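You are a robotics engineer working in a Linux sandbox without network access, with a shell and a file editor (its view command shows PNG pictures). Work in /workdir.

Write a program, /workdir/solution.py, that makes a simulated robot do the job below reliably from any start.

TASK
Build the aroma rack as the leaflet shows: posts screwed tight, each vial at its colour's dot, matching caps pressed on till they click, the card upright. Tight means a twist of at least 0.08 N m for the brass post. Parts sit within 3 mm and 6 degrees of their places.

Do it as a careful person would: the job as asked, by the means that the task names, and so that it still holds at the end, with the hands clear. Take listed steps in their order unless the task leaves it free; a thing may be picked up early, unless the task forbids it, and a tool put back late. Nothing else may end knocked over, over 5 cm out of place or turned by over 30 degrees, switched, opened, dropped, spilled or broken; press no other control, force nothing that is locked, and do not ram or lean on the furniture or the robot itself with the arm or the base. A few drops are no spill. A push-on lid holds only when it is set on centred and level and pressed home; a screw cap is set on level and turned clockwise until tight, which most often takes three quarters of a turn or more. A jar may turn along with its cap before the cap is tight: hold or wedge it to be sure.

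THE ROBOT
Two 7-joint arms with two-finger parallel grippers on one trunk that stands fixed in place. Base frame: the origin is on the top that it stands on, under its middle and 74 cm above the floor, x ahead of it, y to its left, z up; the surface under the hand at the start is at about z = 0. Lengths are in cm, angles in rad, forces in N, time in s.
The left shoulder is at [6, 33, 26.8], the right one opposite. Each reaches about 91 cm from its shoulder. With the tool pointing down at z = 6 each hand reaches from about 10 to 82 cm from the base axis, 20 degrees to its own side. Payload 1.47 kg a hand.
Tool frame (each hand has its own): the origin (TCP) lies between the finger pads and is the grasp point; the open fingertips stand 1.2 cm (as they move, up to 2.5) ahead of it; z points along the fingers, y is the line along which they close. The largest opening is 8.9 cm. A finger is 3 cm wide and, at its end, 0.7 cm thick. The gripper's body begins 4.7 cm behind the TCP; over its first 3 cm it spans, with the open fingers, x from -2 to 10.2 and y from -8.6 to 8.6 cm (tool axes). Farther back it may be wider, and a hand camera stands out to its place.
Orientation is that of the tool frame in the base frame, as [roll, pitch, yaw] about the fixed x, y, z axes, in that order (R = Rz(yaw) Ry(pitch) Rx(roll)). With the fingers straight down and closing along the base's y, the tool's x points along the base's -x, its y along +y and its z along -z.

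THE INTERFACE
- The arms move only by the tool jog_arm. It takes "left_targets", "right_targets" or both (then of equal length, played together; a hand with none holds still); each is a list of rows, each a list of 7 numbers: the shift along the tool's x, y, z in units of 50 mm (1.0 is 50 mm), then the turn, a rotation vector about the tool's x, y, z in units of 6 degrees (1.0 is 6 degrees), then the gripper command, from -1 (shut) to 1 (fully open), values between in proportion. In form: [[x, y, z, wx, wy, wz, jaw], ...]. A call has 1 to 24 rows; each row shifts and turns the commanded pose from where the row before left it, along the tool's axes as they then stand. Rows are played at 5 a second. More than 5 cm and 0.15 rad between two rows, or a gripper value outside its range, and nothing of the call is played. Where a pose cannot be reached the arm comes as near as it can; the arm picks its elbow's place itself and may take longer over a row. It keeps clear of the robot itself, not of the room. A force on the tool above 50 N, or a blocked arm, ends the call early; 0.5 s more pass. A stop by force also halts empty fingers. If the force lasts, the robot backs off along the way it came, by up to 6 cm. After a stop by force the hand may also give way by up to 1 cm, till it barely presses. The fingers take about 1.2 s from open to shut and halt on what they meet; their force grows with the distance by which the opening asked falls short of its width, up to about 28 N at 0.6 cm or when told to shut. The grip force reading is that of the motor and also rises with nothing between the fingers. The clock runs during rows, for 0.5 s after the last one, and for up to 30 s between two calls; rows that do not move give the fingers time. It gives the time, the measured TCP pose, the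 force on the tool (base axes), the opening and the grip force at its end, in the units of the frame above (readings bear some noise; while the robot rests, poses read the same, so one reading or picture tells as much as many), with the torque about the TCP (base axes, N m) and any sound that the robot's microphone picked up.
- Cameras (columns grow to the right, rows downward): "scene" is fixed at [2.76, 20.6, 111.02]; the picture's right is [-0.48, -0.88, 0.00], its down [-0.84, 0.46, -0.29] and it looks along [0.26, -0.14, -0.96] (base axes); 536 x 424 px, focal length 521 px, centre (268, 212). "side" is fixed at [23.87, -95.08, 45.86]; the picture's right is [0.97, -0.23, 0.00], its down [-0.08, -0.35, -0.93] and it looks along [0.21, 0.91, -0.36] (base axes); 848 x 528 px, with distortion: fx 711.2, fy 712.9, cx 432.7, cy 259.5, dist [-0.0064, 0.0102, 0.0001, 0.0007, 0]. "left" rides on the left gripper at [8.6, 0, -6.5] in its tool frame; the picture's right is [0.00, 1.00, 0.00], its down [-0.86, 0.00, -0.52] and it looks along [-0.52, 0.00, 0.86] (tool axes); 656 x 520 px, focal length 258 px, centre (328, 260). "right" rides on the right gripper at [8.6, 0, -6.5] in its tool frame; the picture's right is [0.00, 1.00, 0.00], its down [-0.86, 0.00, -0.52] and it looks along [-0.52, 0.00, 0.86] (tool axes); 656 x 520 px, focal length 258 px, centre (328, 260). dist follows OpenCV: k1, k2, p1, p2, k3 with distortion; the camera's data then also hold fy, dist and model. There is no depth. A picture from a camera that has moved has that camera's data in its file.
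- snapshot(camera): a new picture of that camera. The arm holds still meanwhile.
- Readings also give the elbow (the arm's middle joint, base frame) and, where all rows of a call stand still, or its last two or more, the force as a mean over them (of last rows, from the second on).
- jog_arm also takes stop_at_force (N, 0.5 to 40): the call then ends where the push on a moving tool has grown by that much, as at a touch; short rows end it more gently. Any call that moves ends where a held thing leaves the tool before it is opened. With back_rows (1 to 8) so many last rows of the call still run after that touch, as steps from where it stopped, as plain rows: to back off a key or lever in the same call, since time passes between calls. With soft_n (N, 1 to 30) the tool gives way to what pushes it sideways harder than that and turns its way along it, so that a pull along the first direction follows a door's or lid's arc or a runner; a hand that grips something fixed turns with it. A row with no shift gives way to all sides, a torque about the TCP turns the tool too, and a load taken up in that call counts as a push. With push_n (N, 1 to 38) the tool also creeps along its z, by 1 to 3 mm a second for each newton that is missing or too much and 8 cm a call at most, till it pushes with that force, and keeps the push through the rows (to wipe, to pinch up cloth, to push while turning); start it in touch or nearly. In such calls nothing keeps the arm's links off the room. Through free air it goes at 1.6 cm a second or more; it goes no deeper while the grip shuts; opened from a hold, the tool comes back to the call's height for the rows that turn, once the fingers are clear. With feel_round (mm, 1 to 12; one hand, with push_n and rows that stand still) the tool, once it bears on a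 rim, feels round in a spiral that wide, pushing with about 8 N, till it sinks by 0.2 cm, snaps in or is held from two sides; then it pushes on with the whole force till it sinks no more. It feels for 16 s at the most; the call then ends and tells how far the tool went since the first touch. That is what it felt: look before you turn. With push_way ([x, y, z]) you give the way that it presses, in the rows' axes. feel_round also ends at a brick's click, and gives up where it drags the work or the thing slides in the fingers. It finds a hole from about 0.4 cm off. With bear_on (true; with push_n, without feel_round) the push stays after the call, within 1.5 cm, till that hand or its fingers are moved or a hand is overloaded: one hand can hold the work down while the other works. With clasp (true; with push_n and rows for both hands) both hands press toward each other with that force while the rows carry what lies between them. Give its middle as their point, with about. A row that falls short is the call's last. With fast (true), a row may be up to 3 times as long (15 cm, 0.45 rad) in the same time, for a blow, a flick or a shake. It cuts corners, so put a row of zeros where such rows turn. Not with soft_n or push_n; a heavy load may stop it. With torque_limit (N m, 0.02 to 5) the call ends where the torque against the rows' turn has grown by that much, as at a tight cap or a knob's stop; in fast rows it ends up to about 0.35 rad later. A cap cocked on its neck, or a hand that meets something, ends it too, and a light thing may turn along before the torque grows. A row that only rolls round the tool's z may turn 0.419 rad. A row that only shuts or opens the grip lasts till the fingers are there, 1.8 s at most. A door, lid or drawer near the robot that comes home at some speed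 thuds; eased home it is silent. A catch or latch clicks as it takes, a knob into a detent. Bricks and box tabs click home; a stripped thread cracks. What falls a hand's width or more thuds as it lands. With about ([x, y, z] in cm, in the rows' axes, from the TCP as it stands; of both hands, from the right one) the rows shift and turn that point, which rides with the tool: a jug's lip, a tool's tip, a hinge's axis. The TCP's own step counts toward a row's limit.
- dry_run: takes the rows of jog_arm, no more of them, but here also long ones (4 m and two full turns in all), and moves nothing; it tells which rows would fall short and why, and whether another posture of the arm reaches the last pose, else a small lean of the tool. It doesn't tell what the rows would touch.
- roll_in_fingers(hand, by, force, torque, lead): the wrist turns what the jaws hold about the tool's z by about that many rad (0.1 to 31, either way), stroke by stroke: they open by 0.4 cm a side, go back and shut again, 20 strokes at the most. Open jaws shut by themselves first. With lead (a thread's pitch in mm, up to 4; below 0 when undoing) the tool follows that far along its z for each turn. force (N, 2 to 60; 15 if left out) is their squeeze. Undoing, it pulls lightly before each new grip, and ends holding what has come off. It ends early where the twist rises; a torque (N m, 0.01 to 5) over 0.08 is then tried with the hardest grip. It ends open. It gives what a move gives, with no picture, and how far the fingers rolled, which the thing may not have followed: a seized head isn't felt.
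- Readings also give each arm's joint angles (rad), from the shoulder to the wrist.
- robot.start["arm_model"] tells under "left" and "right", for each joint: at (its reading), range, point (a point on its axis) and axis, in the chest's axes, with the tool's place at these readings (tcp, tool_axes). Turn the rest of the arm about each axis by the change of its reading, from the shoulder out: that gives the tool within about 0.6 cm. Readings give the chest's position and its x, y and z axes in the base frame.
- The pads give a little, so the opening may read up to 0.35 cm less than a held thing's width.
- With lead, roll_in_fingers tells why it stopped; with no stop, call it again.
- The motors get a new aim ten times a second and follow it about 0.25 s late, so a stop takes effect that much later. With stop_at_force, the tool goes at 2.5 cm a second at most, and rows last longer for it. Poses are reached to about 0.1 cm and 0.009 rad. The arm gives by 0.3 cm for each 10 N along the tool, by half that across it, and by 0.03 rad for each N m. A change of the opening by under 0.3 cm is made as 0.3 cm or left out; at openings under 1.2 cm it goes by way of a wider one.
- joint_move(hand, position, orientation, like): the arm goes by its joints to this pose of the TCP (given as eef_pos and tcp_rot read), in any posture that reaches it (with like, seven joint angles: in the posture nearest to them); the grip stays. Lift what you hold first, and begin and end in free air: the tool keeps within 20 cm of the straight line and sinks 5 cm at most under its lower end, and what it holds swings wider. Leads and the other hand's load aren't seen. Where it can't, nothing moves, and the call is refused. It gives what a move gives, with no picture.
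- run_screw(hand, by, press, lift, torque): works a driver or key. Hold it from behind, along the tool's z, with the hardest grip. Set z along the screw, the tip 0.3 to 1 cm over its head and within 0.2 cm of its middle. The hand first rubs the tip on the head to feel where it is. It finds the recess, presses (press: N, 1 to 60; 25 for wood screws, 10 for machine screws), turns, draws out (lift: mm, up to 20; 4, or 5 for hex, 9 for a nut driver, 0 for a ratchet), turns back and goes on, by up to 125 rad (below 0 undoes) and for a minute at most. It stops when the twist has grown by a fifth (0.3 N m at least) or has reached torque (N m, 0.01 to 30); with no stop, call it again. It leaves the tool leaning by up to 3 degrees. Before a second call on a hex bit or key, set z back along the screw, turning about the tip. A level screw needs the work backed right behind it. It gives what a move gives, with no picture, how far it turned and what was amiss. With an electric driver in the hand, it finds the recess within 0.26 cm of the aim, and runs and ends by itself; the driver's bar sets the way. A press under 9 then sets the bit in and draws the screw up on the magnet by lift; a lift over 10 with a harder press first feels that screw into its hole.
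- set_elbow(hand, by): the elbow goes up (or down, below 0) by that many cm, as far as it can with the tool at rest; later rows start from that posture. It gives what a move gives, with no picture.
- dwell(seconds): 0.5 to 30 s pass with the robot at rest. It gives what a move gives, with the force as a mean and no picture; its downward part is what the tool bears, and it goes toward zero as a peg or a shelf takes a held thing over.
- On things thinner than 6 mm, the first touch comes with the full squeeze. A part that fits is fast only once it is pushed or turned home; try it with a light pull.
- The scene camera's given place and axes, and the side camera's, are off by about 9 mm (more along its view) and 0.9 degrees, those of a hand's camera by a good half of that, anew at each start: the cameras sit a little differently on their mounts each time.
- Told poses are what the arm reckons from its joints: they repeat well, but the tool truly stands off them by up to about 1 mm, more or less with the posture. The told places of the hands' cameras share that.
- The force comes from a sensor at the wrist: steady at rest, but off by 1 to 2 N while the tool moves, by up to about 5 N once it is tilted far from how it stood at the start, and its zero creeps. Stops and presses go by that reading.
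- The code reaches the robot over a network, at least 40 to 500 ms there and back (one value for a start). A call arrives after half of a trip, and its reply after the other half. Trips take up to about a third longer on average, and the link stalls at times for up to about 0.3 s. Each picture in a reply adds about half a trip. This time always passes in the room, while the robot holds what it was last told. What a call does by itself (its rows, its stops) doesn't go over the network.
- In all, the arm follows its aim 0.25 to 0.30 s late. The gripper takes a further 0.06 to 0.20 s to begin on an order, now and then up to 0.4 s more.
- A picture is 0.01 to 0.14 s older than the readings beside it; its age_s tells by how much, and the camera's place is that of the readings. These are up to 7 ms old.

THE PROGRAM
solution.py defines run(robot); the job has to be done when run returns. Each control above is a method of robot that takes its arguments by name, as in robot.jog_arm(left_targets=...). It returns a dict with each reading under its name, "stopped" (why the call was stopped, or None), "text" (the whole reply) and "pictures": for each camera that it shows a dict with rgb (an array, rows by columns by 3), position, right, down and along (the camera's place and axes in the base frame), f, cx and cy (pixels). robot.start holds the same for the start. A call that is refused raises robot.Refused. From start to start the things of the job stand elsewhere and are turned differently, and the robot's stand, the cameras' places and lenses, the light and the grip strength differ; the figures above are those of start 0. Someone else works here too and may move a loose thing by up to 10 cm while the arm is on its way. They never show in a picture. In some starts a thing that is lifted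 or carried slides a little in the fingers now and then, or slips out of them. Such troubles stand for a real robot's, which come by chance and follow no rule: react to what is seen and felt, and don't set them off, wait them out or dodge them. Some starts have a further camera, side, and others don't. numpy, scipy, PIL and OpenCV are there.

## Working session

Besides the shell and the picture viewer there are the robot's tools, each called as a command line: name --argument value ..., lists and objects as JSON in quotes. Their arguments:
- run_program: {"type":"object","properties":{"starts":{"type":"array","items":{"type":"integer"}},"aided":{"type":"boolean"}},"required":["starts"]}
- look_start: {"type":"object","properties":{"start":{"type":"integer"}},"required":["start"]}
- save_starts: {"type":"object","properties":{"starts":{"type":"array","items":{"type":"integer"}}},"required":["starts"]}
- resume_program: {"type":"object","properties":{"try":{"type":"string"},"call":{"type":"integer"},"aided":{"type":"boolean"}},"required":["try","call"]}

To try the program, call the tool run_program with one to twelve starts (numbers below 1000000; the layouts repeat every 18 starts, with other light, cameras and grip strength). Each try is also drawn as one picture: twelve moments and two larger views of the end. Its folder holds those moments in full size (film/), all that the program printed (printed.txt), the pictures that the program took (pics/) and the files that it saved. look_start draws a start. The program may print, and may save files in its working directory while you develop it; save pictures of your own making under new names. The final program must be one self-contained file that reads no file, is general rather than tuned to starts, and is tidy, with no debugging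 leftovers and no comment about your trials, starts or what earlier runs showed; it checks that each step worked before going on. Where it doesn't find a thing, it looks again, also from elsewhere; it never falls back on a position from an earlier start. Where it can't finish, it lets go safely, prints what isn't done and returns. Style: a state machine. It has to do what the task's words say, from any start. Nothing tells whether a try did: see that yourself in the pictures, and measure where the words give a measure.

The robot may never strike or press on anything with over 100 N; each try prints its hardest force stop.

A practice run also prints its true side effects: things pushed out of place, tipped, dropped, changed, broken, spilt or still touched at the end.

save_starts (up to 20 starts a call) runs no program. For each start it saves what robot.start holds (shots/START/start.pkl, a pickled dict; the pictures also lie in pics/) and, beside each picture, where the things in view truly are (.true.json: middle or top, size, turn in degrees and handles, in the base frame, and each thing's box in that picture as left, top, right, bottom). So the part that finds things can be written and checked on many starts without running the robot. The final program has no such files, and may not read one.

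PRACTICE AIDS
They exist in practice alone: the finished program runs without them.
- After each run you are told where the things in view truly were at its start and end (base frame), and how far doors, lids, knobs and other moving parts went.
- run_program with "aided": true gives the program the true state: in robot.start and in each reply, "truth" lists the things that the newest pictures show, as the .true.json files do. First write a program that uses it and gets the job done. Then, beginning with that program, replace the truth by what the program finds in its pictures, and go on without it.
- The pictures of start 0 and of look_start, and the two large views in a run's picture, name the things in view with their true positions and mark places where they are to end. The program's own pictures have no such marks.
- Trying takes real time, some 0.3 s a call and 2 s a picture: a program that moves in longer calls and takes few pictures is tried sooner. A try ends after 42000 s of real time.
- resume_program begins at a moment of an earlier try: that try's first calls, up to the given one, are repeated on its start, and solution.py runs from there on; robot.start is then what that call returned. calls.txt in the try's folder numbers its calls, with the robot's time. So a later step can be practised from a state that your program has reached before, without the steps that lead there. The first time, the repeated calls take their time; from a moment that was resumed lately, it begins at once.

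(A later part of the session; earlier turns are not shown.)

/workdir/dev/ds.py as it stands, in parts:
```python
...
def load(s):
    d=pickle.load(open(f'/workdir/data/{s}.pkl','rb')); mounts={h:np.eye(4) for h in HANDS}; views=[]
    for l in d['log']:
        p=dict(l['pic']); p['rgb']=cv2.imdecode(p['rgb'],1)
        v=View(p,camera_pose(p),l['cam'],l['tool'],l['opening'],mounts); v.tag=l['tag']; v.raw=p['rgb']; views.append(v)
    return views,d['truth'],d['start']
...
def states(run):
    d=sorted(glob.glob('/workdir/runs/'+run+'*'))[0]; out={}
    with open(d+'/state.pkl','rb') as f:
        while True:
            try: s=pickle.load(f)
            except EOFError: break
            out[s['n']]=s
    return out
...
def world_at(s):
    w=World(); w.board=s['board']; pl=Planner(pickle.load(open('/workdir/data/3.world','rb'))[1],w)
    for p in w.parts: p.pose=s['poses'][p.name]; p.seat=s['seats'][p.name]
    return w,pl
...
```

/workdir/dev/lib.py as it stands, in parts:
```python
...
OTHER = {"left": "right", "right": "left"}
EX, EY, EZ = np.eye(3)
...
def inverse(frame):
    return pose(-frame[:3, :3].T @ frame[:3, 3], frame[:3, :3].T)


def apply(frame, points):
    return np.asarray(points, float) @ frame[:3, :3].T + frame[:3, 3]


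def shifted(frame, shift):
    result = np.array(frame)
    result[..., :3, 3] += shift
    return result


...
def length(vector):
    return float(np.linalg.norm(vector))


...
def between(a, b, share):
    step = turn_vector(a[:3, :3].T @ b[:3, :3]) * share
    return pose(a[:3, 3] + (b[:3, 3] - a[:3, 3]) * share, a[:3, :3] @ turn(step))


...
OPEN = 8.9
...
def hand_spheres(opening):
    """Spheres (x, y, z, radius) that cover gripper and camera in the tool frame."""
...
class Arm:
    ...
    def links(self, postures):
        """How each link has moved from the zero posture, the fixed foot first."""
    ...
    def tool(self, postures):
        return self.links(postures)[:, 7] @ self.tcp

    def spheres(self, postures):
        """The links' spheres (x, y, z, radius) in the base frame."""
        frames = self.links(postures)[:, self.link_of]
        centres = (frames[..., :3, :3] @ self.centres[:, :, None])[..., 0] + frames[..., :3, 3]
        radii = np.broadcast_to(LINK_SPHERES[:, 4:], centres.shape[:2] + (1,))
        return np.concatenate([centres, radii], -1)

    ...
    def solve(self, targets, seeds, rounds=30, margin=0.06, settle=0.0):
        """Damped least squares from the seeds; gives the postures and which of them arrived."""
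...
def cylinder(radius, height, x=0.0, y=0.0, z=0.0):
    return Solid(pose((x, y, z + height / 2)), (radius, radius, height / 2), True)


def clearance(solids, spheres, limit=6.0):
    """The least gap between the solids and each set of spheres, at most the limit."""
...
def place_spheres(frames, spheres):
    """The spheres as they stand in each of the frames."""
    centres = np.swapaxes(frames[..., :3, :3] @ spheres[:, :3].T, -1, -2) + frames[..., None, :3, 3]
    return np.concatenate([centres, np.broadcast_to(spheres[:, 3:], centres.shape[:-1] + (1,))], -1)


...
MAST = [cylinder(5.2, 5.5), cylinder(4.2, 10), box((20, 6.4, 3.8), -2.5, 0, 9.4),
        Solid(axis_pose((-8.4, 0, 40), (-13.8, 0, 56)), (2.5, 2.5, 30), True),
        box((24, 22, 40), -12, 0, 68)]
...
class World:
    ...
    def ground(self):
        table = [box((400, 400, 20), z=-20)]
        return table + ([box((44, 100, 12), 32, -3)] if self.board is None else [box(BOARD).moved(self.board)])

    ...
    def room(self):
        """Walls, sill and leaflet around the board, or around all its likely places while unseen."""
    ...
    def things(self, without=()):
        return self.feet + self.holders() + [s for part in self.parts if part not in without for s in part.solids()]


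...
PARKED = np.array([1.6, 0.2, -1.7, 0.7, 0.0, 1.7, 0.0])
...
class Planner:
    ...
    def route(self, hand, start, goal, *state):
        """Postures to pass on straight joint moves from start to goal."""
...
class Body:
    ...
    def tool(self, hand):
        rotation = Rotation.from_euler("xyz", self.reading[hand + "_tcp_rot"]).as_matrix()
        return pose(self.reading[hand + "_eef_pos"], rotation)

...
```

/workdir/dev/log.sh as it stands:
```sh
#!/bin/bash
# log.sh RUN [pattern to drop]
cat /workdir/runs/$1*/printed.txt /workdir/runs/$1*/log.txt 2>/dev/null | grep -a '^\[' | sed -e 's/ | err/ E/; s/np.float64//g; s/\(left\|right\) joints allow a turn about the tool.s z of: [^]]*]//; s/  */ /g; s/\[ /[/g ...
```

View /workdir/v/a.png

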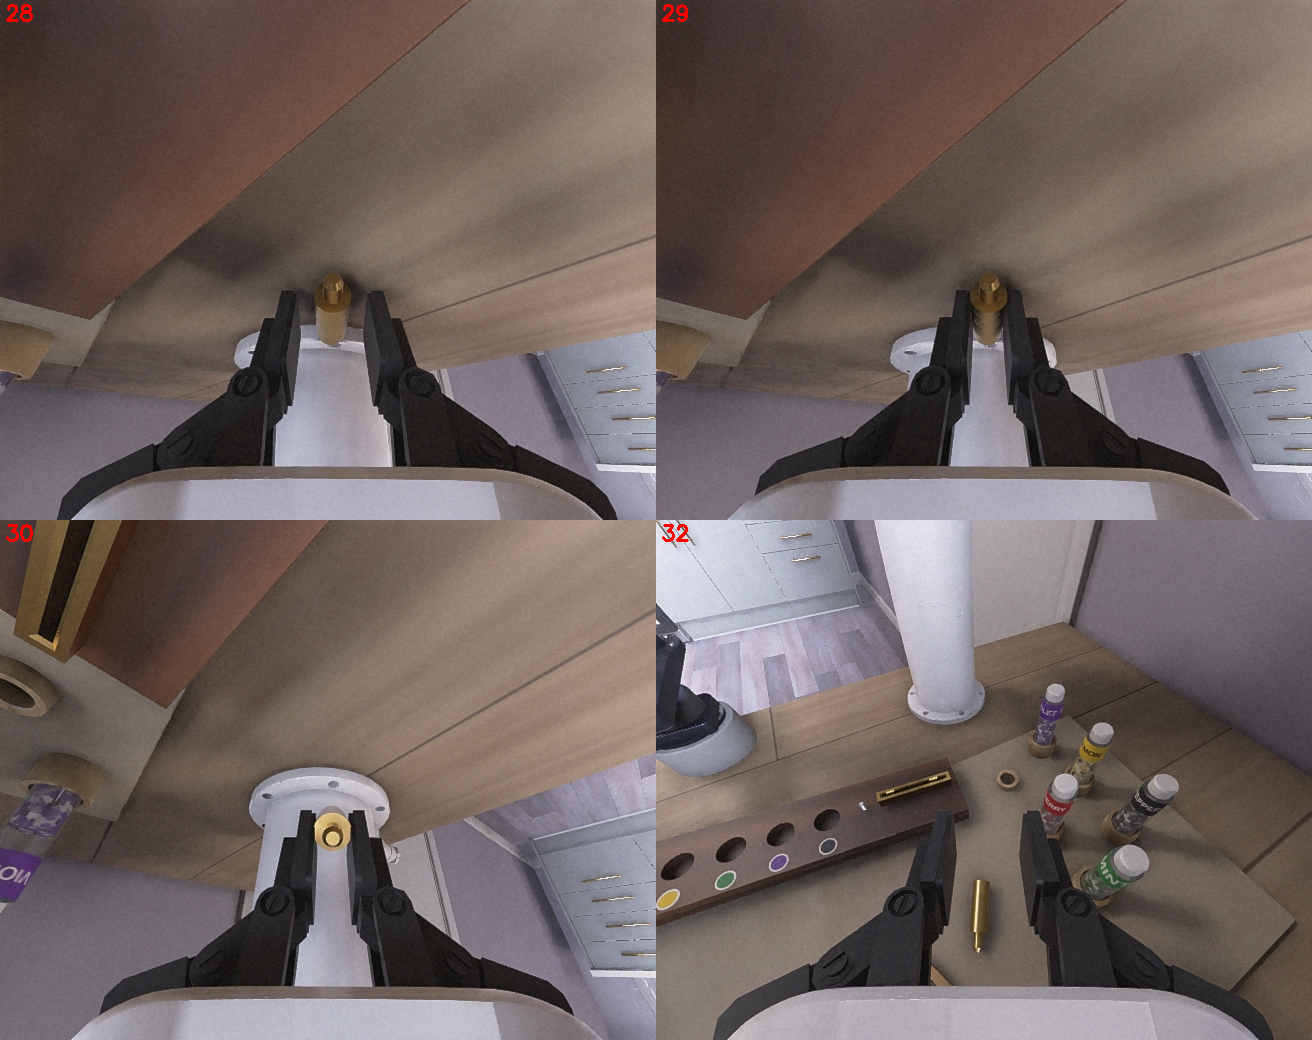

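```bash
cd /workdir && dev/log.sh 028_start392 | sed -n 3,48p | grep -v "in hand\|visit\|no view\|TROUBLE" | cut -c1-130; cat > dev/t45.py <<'E'
from ds import *
S=states('028_start392')
def parts(pl,hand,q,opening,other):
    arm=pl.arms[hand]; links=arm.spheres(q[None]); g=hand_spheres(opening); g=np.vstack([g[g[:,3]>0.6],(0,0,1,1.8)])
    wrist,g=links[:,arm.link_of>=5],place_spheres(arm.tool(q[None]),g)
    out={}
    for k in range(2,7): out[f'mast{k}']=clearance(MAST,links[:,arm.link_of==k],9.)[0]
    out['mastg']=clearance(MAST,g,9.)[0]; out['colw']=clearance(pl.columns,wrist,9.)[0]; out['colg']=clearance(pl.columns,g,9.)[0]
    return {k:round(float(v),1) for k,v in out.items()}
for n,short in ((27,2.15),(32,1.09),(36,.6),(41,.44),(45,0)):
    st=S[n]; w,pl=world_at(st); h=st['hand']; arm=pl.arms[h]; q=st['q'][h]; T=arm.tool(q[None])[0]
    print(n,h,q,T[:3,3],'z',T[:3,2],'x',T[:3,0],st['opening'])
    for d in (6-short,):
        q2=arm.solve(shifted(T,-d*EZ)[None],q[None],10,0.03)[0][0]; print('  ',d,parts(pl,h,q2,3.2,None))
E
cd dev; python t45.py
```

```text
[79 149s p24] calibrated 0.79 12 [0.02 -0.57 -1.12 -0.38 0.41 0.32] [-0.62 0.38 0.52 0.16 -0.32 0.03] E [0.02 -0.02 -0.54] tilt 0 
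[86 191s p26] confirm post 2 0.83 [0. 0. -0.] E [-0.03 0.02 0.03] tilt 105 est 103.8
[86 191s p26] PLAN post 2 [[-0.71 0.71 0. ] [43.52 19.16 1.69]] right 3.47 1.80 0.91 6.00 
[90 206s p27] confirm post 2 0.82 [-0.02 -0.06 0.03] E [-0.04 -0.03 0.04] tilt 105 est 104.4
[92 211s p27] touched [0.06 -0.01 2.15] right hand out of reach, approached as far as the arm can: row 3 (row 3: the arm would mee
[107 242s p29] confirm post 2 0.81 [-0. -0. 0.] E [0.01 0.08 0.01] tilt 105 est 104.6
[115 258s p31] confirm post 2 0.84 [0. 0. -0.01] E [0.01 0.07 0.01] tilt 105 est 104.8
[115 258s p31] PLAN post 2 [[-1. 0. 0. ] [32.38 17.14 1.69]] right 4.15 1.80 1.46 6.00 
[120 280s p32] confirm post 2 0.87 [0.02 -0.05 0.01] E [0.03 0.02 0.01] tilt 105 est 104.8
[122 286s p32] touched [0.02 -0.02 1.09] right hand out of reach, approached as far as the arm can: row 3 (row 3: the arm would me
[132 303s p34] confirm post 2 0.86 [-0. -0. 0.] E [-0.03 0.04 0.01] tilt 105 est 103.9
[138 316s p35] confirm post 2 0.91 [-0. -0. 0.01] E [0.04 0.06 0.11] tilt 105 est 104.5
[138 316s p35] PLAN post 2 [[-1. 0. 0. ] [32.42 17.15 1.69]] right 5.75 2.90 1.52 6.00 
[144 342s p36] confirm post 2 0.80 [-0.04 -0.06 0.01] E [-0.01 -0.01 0.11] tilt 105 est 104.7
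[146 348s p36] touched [-0.02 0.02 0.6 ] right hand out of reach, approached as far as the arm can: row 3 (row 3: the arm would me
[158 368s p38] confirm post 2 0.84 [0. 0. -0.] E [0.02 0.06 0.05] tilt 105 est 104.8
[166 382s p39] confirm post 2 0.90 [-0. -0. 0.02] E [0.03 0.06 0.1 ] tilt 105 est 104.0
[166 382s p39] PLAN post 2 [[-0.71 -0.71 -0. ] [43.58 23.21 1.69]] left 5.88 3.00 2.48 6.00 
[169 403s p40] confirm post 2 0.90 [-0. -0. 0.02] E [0.03 0.06 0.1 ] tilt 105 est 104.0
[169 403s p40] PLAN post 2 [[-1. 0. 0. ] [32.42 17.18 1.69]] right 6.24 2.90 1.50 6.00 
[174 430s p41] confirm post 2 0.89 [-0.03 -0.04 -0. ] E [0. 0.02 0.1 ] tilt 105 est 103.9
[176 436s p41] touched [-0.03 -0.05 0.44] right hand out of reach, approached as far as the arm can: row 3 (row 3: the arm would m
[186 454s p43] confirm post 2 0.85 [0. 0. -0.] E [0. -0.01 0.06] tilt 105 est 103.9
[194 468s p45] confirm post 2 0.83 [-0. -0. 0.] E [0.03 0.05 0.02] tilt 105 est 104.4
[194 468s p45] PLAN post 2 [[-0.71 -0.71 -0. ] [43.56 23.19 1.69]] left 6.08 2.90 2.29 6.00 
[201 496s p46] confirm post 2 0.81 [-0.09 -0.05 -0. ] E [-0.06 -0.02 0.03] tilt 105 est 104.2
[204 502s p47] confirm post 2 0.78 [0.03 0.01 0.03] E [-0.03 -0.01 0.05] tilt 105 est 104.3
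[206 505s p47] grip 1.60 28.20 [-0.38 -0.18 0.69] 
27 right [1.25 0.63 0.04 1.59 0.52 1.2  0.93] [11.93 23.44  9.53] z [-0.52 -0.05 -0.85] x [ 0.85  0.08 -0.52] 3.16
   3.85 {'mast2': 9.0, 'mast3': 9.0, 'mast4': 9.0, 'mast5': 9.0, 'mast6': 9.0, 'mastg': 9.0, 'colw': 8.3, 'colg': 2.8}
32 right [ 1.29  0.56 -0.01  1.7   0.61  1.09 -2.36] [12.05 23.3   9.57] z [-0.51  0.04 -0.86] x [-0.85 -0.16  0.5 ] 3.16
   4.91 {'mast2': 9.0, 'mast3': 9.0, 'mast4': 9.0, 'mast5': 9.0, 'mast6': 9.0, 'mastg': 9.0, 'colw': 9.0, 'colg': 3.0}
36 right [1.34 0.46 0.02 1.83 0.37 0.87 0.98] [12.66 23.34 10.17] z [-0.28  0.08 -0.96] x [ 0.95  0.14 -0.26] 3.2
   5.4 {'mast2': 9.0, 'mast3': 9.0, 'mast4': 9.0, 'mast5': 9.0, 'mast6': 9.0, 'mastg': 9.0, 'colw': 7.0, 'colg': 2.7}
41 right [ 1.37  0.46 -0.02  1.82  0.4   0.89 -2.19] [12.66 23.31 10.07] z [-0.29  0.07 -0.96] x [-0.95 -0.15  0.27] 3.12
   5.56 {'mast2': 9.0, 'mast3': 9.0, 'mast4': 9.0, 'mast5': 9.0, 'mast6': 9.0, 'mastg': 9.0, 'colw': 7.0, 'colg': 2.7}
45 right [1.36 0.18 0.04 2.04 0.23 0.73 2.3 ] [12.34 21.42 17.71] z [-0.13  0.22 -0.97] x [ 0.48 -0.84 -0.26] 8.89
   6 {'mast2': 9.0, 'mast3': 9.0, 'mast4': 9.0, 'mast5': 9.0, 'mast6': 9.0, 'mastg': 9.0, 'colw': 9.0, 'colg': 6.2}
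```

```bash
cd /workdir/dev && cat > t46.py <<'E'
from ds import *
import re
S=states('028_start392'); w,pl=world_at(S[27]); col=pl.arms['left'].foot
def gaps(T,opening):
    out=[]
    for op in (opening,OPEN):
        g=place_spheres(T,hand_spheres(op)); big=g[g[:,3]>0.6]
        out+=[clearance([cylinder(4.9,20,*col[:2])],big,9.),clearance([cylinder(6.4,1.4,*col[:2])],big,9.),clearance([cylinder(6.4,1.4,*col[:2])],g,9.)]
    return np.array(out)
for n,short in ((27,2.15),(32,1.09),(36,.6),(41,.44),(46,0)):
    st=S[n]; h=st['hand']; T=pl.arms[h].tool(st['q'][h][None])[0]; T=shifted(T,-(6-short)*EZ)
    print(n,gaps(T,3.2),apply(inverse(T),col+T[2,3]*EZ))
for d in pickle.load(open('../runs/027_start3/dry.pkl','rb')):
    m=re.search(r"\(row (\d+): the arm would meet the robot's body; short by ([\d.]+)",d['text'])
    if m and d['hand']=='left':
        k=int(m[1]); T=between(d['poses'][k],d['poses'][k-1],float(m[2])/0.5); print(d['b'],d['cam'],d['lean'],gaps(T,1.0),np.round(length((T[:3,3]-col)[:2]),1))
E
python t46.py
```

```text
27 [2.8  4.14 3.24 1.31 4.21 2.77] [ -4.32 -10.05   2.62]
32 [2.99 3.68 2.81 1.51 3.86 2.38] [ 3.55 10.3   3.46]
36 [2.67 3.94 2.8  1.59 4.42 3.02] [ -4.95 -10.31   2.62]
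41 [2.67 3.75 2.69 1.58 4.15 2.76] [ 4.86 10.38  2.62]
46 [3.52 3.56 2.76 2.02 3.72 2.24] [ -2.46 -10.66   4.55]
-55 90 30 [3.15 2.67 2.09 0.38 3.79 2.32] 10.6
-55 90 45 [2.99 2.04 0.78 1.11 4.69 3.43] 9.6
-55 90 60 [3.66 2.74 1.28 2.81 5.61 4.42] 10.1
-55 -90 30 [3.15 2.67 2.09 0.38 3.79 2.32] 10.6
-55 -90 45 [2.99 2.04 0.78 1.11 4.69 3.43] 9.6
-55 -90 60 [3.56 2.65 1.19 2.71 5.58 4.41] 10.0
-55 180 20 [1.11 5.87 5.17 1.11 7.44 6.43] 13.8
-55 180 30 [0.65 3.78 2.7  0.65 5.73 4.39] 11.6
-55 180 45 [0.88 1.65 0.19 0.88 3.95 2.41] 9.0
-55 180 60 [3.12 2.21 0.71 4.19 4.5  3.04] 9.4
-80 90 20 [ 2.48  2.95  2.77 -0.79  3.05  1.53] 11.0
-80 90 30 [ 2.45  2.05  1.39 -0.32  3.78  2.32] 9.9
-80 90 45 [2.19 1.46 0.01 0.31 4.68 3.43] 8.8
-80 90 60 [2.86 2.11 0.64 2.01 5.41 4.38] 9.3
-80 -90 20 [ 2.48  2.95  2.77 -0.79  3.05  1.53] 11.0
-80 -90 30 [ 2.45  2.05  1.39 -0.32  3.78  2.32] 9.9
-80 -90 45 [2.19 1.46 0.01 0.31 4.68 3.43] 8.8
-80 -90 60 [2.86 2.11 0.64 2.01 5.41 4.38] 9.3
-80 180 20 [1.21 5.96 5.27 1.21 7.53 6.53] 13.9
-80 180 30 [0.55 3.68 2.6  0.55 5.65 4.31] 11.5
-80 180 45 [ 0.38  1.3  -0.12  0.38  3.59  2.07] 8.5
-80 180 60 [2.43 1.59 0.16 3.49 3.96 2.55] 8.7
```

```bash
cd /workdir/dev && cat > t47.py <<'E'
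from ds import *
def comps(pl,hand,q,opening,other):
    arm=pl.arms[hand]; oa=pl.arms[OTHER[hand]]; w=pl.world; q=q[None]
    links=arm.spheres(q); g=hand_spheres(opening); g=np.vstack([g[g[:,3]>0.6],(0,0,1,1.8)])
    wrist,g=links[:,arm.link_of>=5],place_spheres(arm.tool(q),g); far=np.concatenate([wrist,g],1)
    moving=np.concatenate([links[:,(arm.link_of>1)&(arm.link_of<5)],far],1)
    opp=np.vstack([oa.spheres(other[None])[0],apply(oa.tool(other[None])[0],[(3,0,-5)]).ravel().tolist()+[10]])
    least=lambda a,b:(np.linalg.norm(a[:,:,None,:3]-b[:,None,:,:3],axis=-1)-a[:,:,None,3]-b[:,None,:,3]).min((1,2))
    sp=place_spheres(arm.tool(q),hand_spheres(opening))
    v=dict(room=clearance(w.room(),moving)-1.5,things=clearance(w.ground()+w.things(),links[:,arm.link_of>=3])-1.5,colw=clearance(pl.columns,wrist)-3.9,colg=clearance(pl.columns,g)-2.6,mast=clearance(MAST,moving)-1.5,own=least(far,links[:,arm.link_of<=2])-2.6,opp=least(moving,opp[None])-3.2,hand=clearance(w.ground()+w.things()+w.frame+w.room(),sp,3.)-1.0)
    return {k:round(float(x[0])-1.5,1) for k,x in v.items() if x[0]<1.9}
if __name__=='__main__':
    S=states(sys.argv[1])
    for n in map(int,sys.argv[2:]):
        st=S[n]; w,pl=world_at(st); h=st['hand']; q=st['q'][h]; o=st['q'][OTHER[h]]
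        print(n,h,q,pl.arms[h].tool(q[None])[0][:3,3],comps(pl,h,q,st['opening'],o))
        t0=time.time()
        for k in range(3):
            try: print(len(pl.route(h,q,PARKED,st['opening'],None,o)),end=' ')
            except NoWay: print('noway',end=' ')
        print(round(time.time()-t0,1))
E
python t47.py 028_start392 28 29 35 39 40 43; python t47.py 028_start381 25
```

```text
28 right [ 1.71  0.38  0.01  2.14 -0.93  0.63  1.98] [ 4.41 19.43  5.82] {'colg': 0.1, 'mast': -0.9, 'opp': 0.3}
5 3 3 2.2
29 right [1.44 0.3  0.01 2.   0.26 0.65 2.3 ] [11.16 23.58 13.41] {'colg': -0.3, 'opp': 0.3}
2 2 2 0.0
35 right [ 1.7   0.39  0.02  2.14 -0.92  0.64  1.97] [ 4.51 19.47  5.7 ] {'colg': 0.0, 'mast': -0.8, 'opp': 0.3}
5 3 3 2.2
39 right [ 1.69  0.39  0.04  2.14 -0.94  0.64  1.98] [ 4.59 19.48  5.71] {'colg': 0.0, 'mast': -0.7, 'opp': 0.4}
5 3 noway 2.3
40 right [ 1.69  0.39  0.04  2.14 -0.94  0.64  1.98] [ 4.59 19.48  5.71] {'colg': 0.0, 'mast': -0.7, 'opp': 0.4}
5 3 noway 2.2
43 right [1.41 0.18 0.   2.04 0.25 0.74 2.28] [12.38 21.45 17.77] {}
2 2 2 0.0
25 right [ 1.22  0.2   0.07  2.31  0.97  0.44 -1.66] [17.2  16.97  9.76] {}
2 2 2 0.0
```

```bash
cd /workdir; ls; ls dev; wc -l src/*.py; cat dev/build.sh; cat dev/ed.py; cat dev/note.py; cat dev/tail.py
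```

```text
data
dev
pics
runs
shots
solution.py
src
start0
v
__pycache__
build.sh
crops.py
ds.py
ed.py
end.py
geo.py
grips.py
last.py
lib.py
log.sh
mk.py
note.py
p10.py
p2.py
p3.py
p4.py
p5.py
p6.py
p7.py
p8.py
p9.py
probe.py
slides.py
sol_021.py
t1.py
t10.py
t11.py
t12.py
t13.py
t14.py
t15.py
t16.py
t17.py
t18.py
t19.py
t2.py
t20.py
t21.py
t22.py
t23.py
t24.py
t25.py
t26.py
t27.py
t28.py
t29.py
t3.py
t30.py
t31.py
t32.py
t33.py
t34.py
t35.py
t36.py
t37.py
t38.py
t39.py
t4.py
t40.py
t41.py
t42.py
t43.py
t44.py
t45.py
t46.py
t47.py
t5.py
t6.py
t7.py
t8.py
t9.py
tail.py
tr.py
viz.py
   121 src/a_head.py
   127 src/b_arm.py
   230 src/c_world.py
   176 src/d_plan.py
   139 src/e_body.py
   241 src/f_see.py
   419 src/g_find.py
   209 src/h_eyes.py
   302 src/i_grip.py
   209 src/j_hands.py
   136 src/k_fit.py
   228 src/z_job.py
  2537 total
#!/bin/bash
# build.sh dev | final | file
cd /workdir; cat src/[a-z]_*.py dev/note.py > dev/lib.py
if [ "$1" = final ]; then python dev/strip.py; elif [ "$1" = dev ]; then cat dev/lib.py dev/tail.py > solution.py; else cat dev/lib.py $1 > solution.py; fi
python -c "import ast;ast.parse(open('solution.py').read())"
def sub(p,a,b,n=1):
    p='/workdir/src/'+p+'.py'; s=open(p).read(); assert a in s,(p,a); open(p,'w').write(s.replace(a,b,n))
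def cut(p,a,z,b):
    """replace from a up to (not including) z"""
    p='/workdir/src/'+p+'.py'; s=open(p).read(); i=s.index(a); j=s.index(z,i+1) if z else len(s); open(p,'w').write(s[:i]+b+s[j:])

import pickle, os, sys
np.set_printoptions(precision=2, suppress=True, linewidth=200)
TRUTH = {}
NAMES = dict(zip(COLOURS, ('cherry', 'lemon', 'mint', 'violet', 'pepper')))
class Spy:
    def __init__(self, robot):
        self._r = robot; self.start = robot.start; self.Refused = robot.Refused; self.n = 0; self.t = 0; self.pics = 0
        TRUTH['spy'] = self
    def __getattr__(self, name):
        f = getattr(self._r, name)
        def g(**k):
            self.n += 1; self.pics += name == 'snapshot'
            try: r = f(**k)
            except self.Refused as e:
                if name == 'joint_move':
                    b = TRUTH['eyes'].body
                    note('REFUSED', k['hand'], 'from', b.posture(k['hand']), 'like', np.array(k['like']), 'at', np.array(k['position']), 'other', b.posture(OTHER[k['hand']]), b.opening(k['hand']))
                raise
            self.t = r.get('t', self.t)
            if r.get('truth'): TRUTH['now'] = r['truth']
            if name == 'snapshot' and 'eyes' in TRUTH:
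                e = TRUTH['eyes']; h = k['camera']; p = dict(r['pictures'][h]); p['rgb'] = cv2.imencode('.png', np.asarray(p['rgb']))[1]
                with open('state.pkl', 'ab') as f_:
                    pickle.dump(dict(n=self.pics, hand=h, pic=p, mounts=dict(e.mounts), tfc=e.tool_from_camera[h], opening=e.body.opening(h), board=e.world.board,
                        poses={q.name: q.pose for q in e.world.parts}, seats={q.name: q.seat for q in e.world.parts}, truth=r.get('truth'), load=e.body.load[h] and (e.body.load[h][0].name, e.body.load[h][1]),
                        q={x: e.body.posture(x) for x in HANDS}), f_)
            return r
        return g
def note(*a, part=None, frame=None):
    extra = ''
    if part is not None and 'now' in TRUTH:
        name = {'vial': NAMES.get(part.colour), 'cap': part.colour}.get(part.kind, part.kind)
        c = middle_of(part, frame)
        ts = [t for t in TRUTH['now'] if name in t['name']]
        if ts:
            t = min(ts, key=lambda t: length(c - t['centre'])); extra = f"| err {c - t['centre']} tilt {t['tilt']} est {tilt(frame)/DEG:.1f}"
            if a[0] == 'in hand':
                b = TRUTH['eyes'].body; h = [h for h in HANDS if b.load[h]][0]; extra += f" true in hand {apply(inverse(b.tool(h)), t['centre'])}"
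    s = TRUTH.get('spy')
    if s is None: return
    with open('log.txt', 'a') as f_:
        print(' '.join(str(y) for y in [f'[{s.n} {s.t:.0f}s p{s.pics}]', *[f'{x:.2f}' if isinstance(x, (float, np.floating)) else x for x in a], extra]).replace('\n', ''), file=f_)

def sound(body):
    known = ('left_', 'right_', 'chest', 't:')
    return ' | '.join(l for l in body.reading['text'].splitlines() if not l.startswith(known) and not l.startswith('stopped in row'))

def run(robot):
    job = Job(Spy(robot)); TRUTH['eyes'] = job.eyes
    job.run(); note('END')
```

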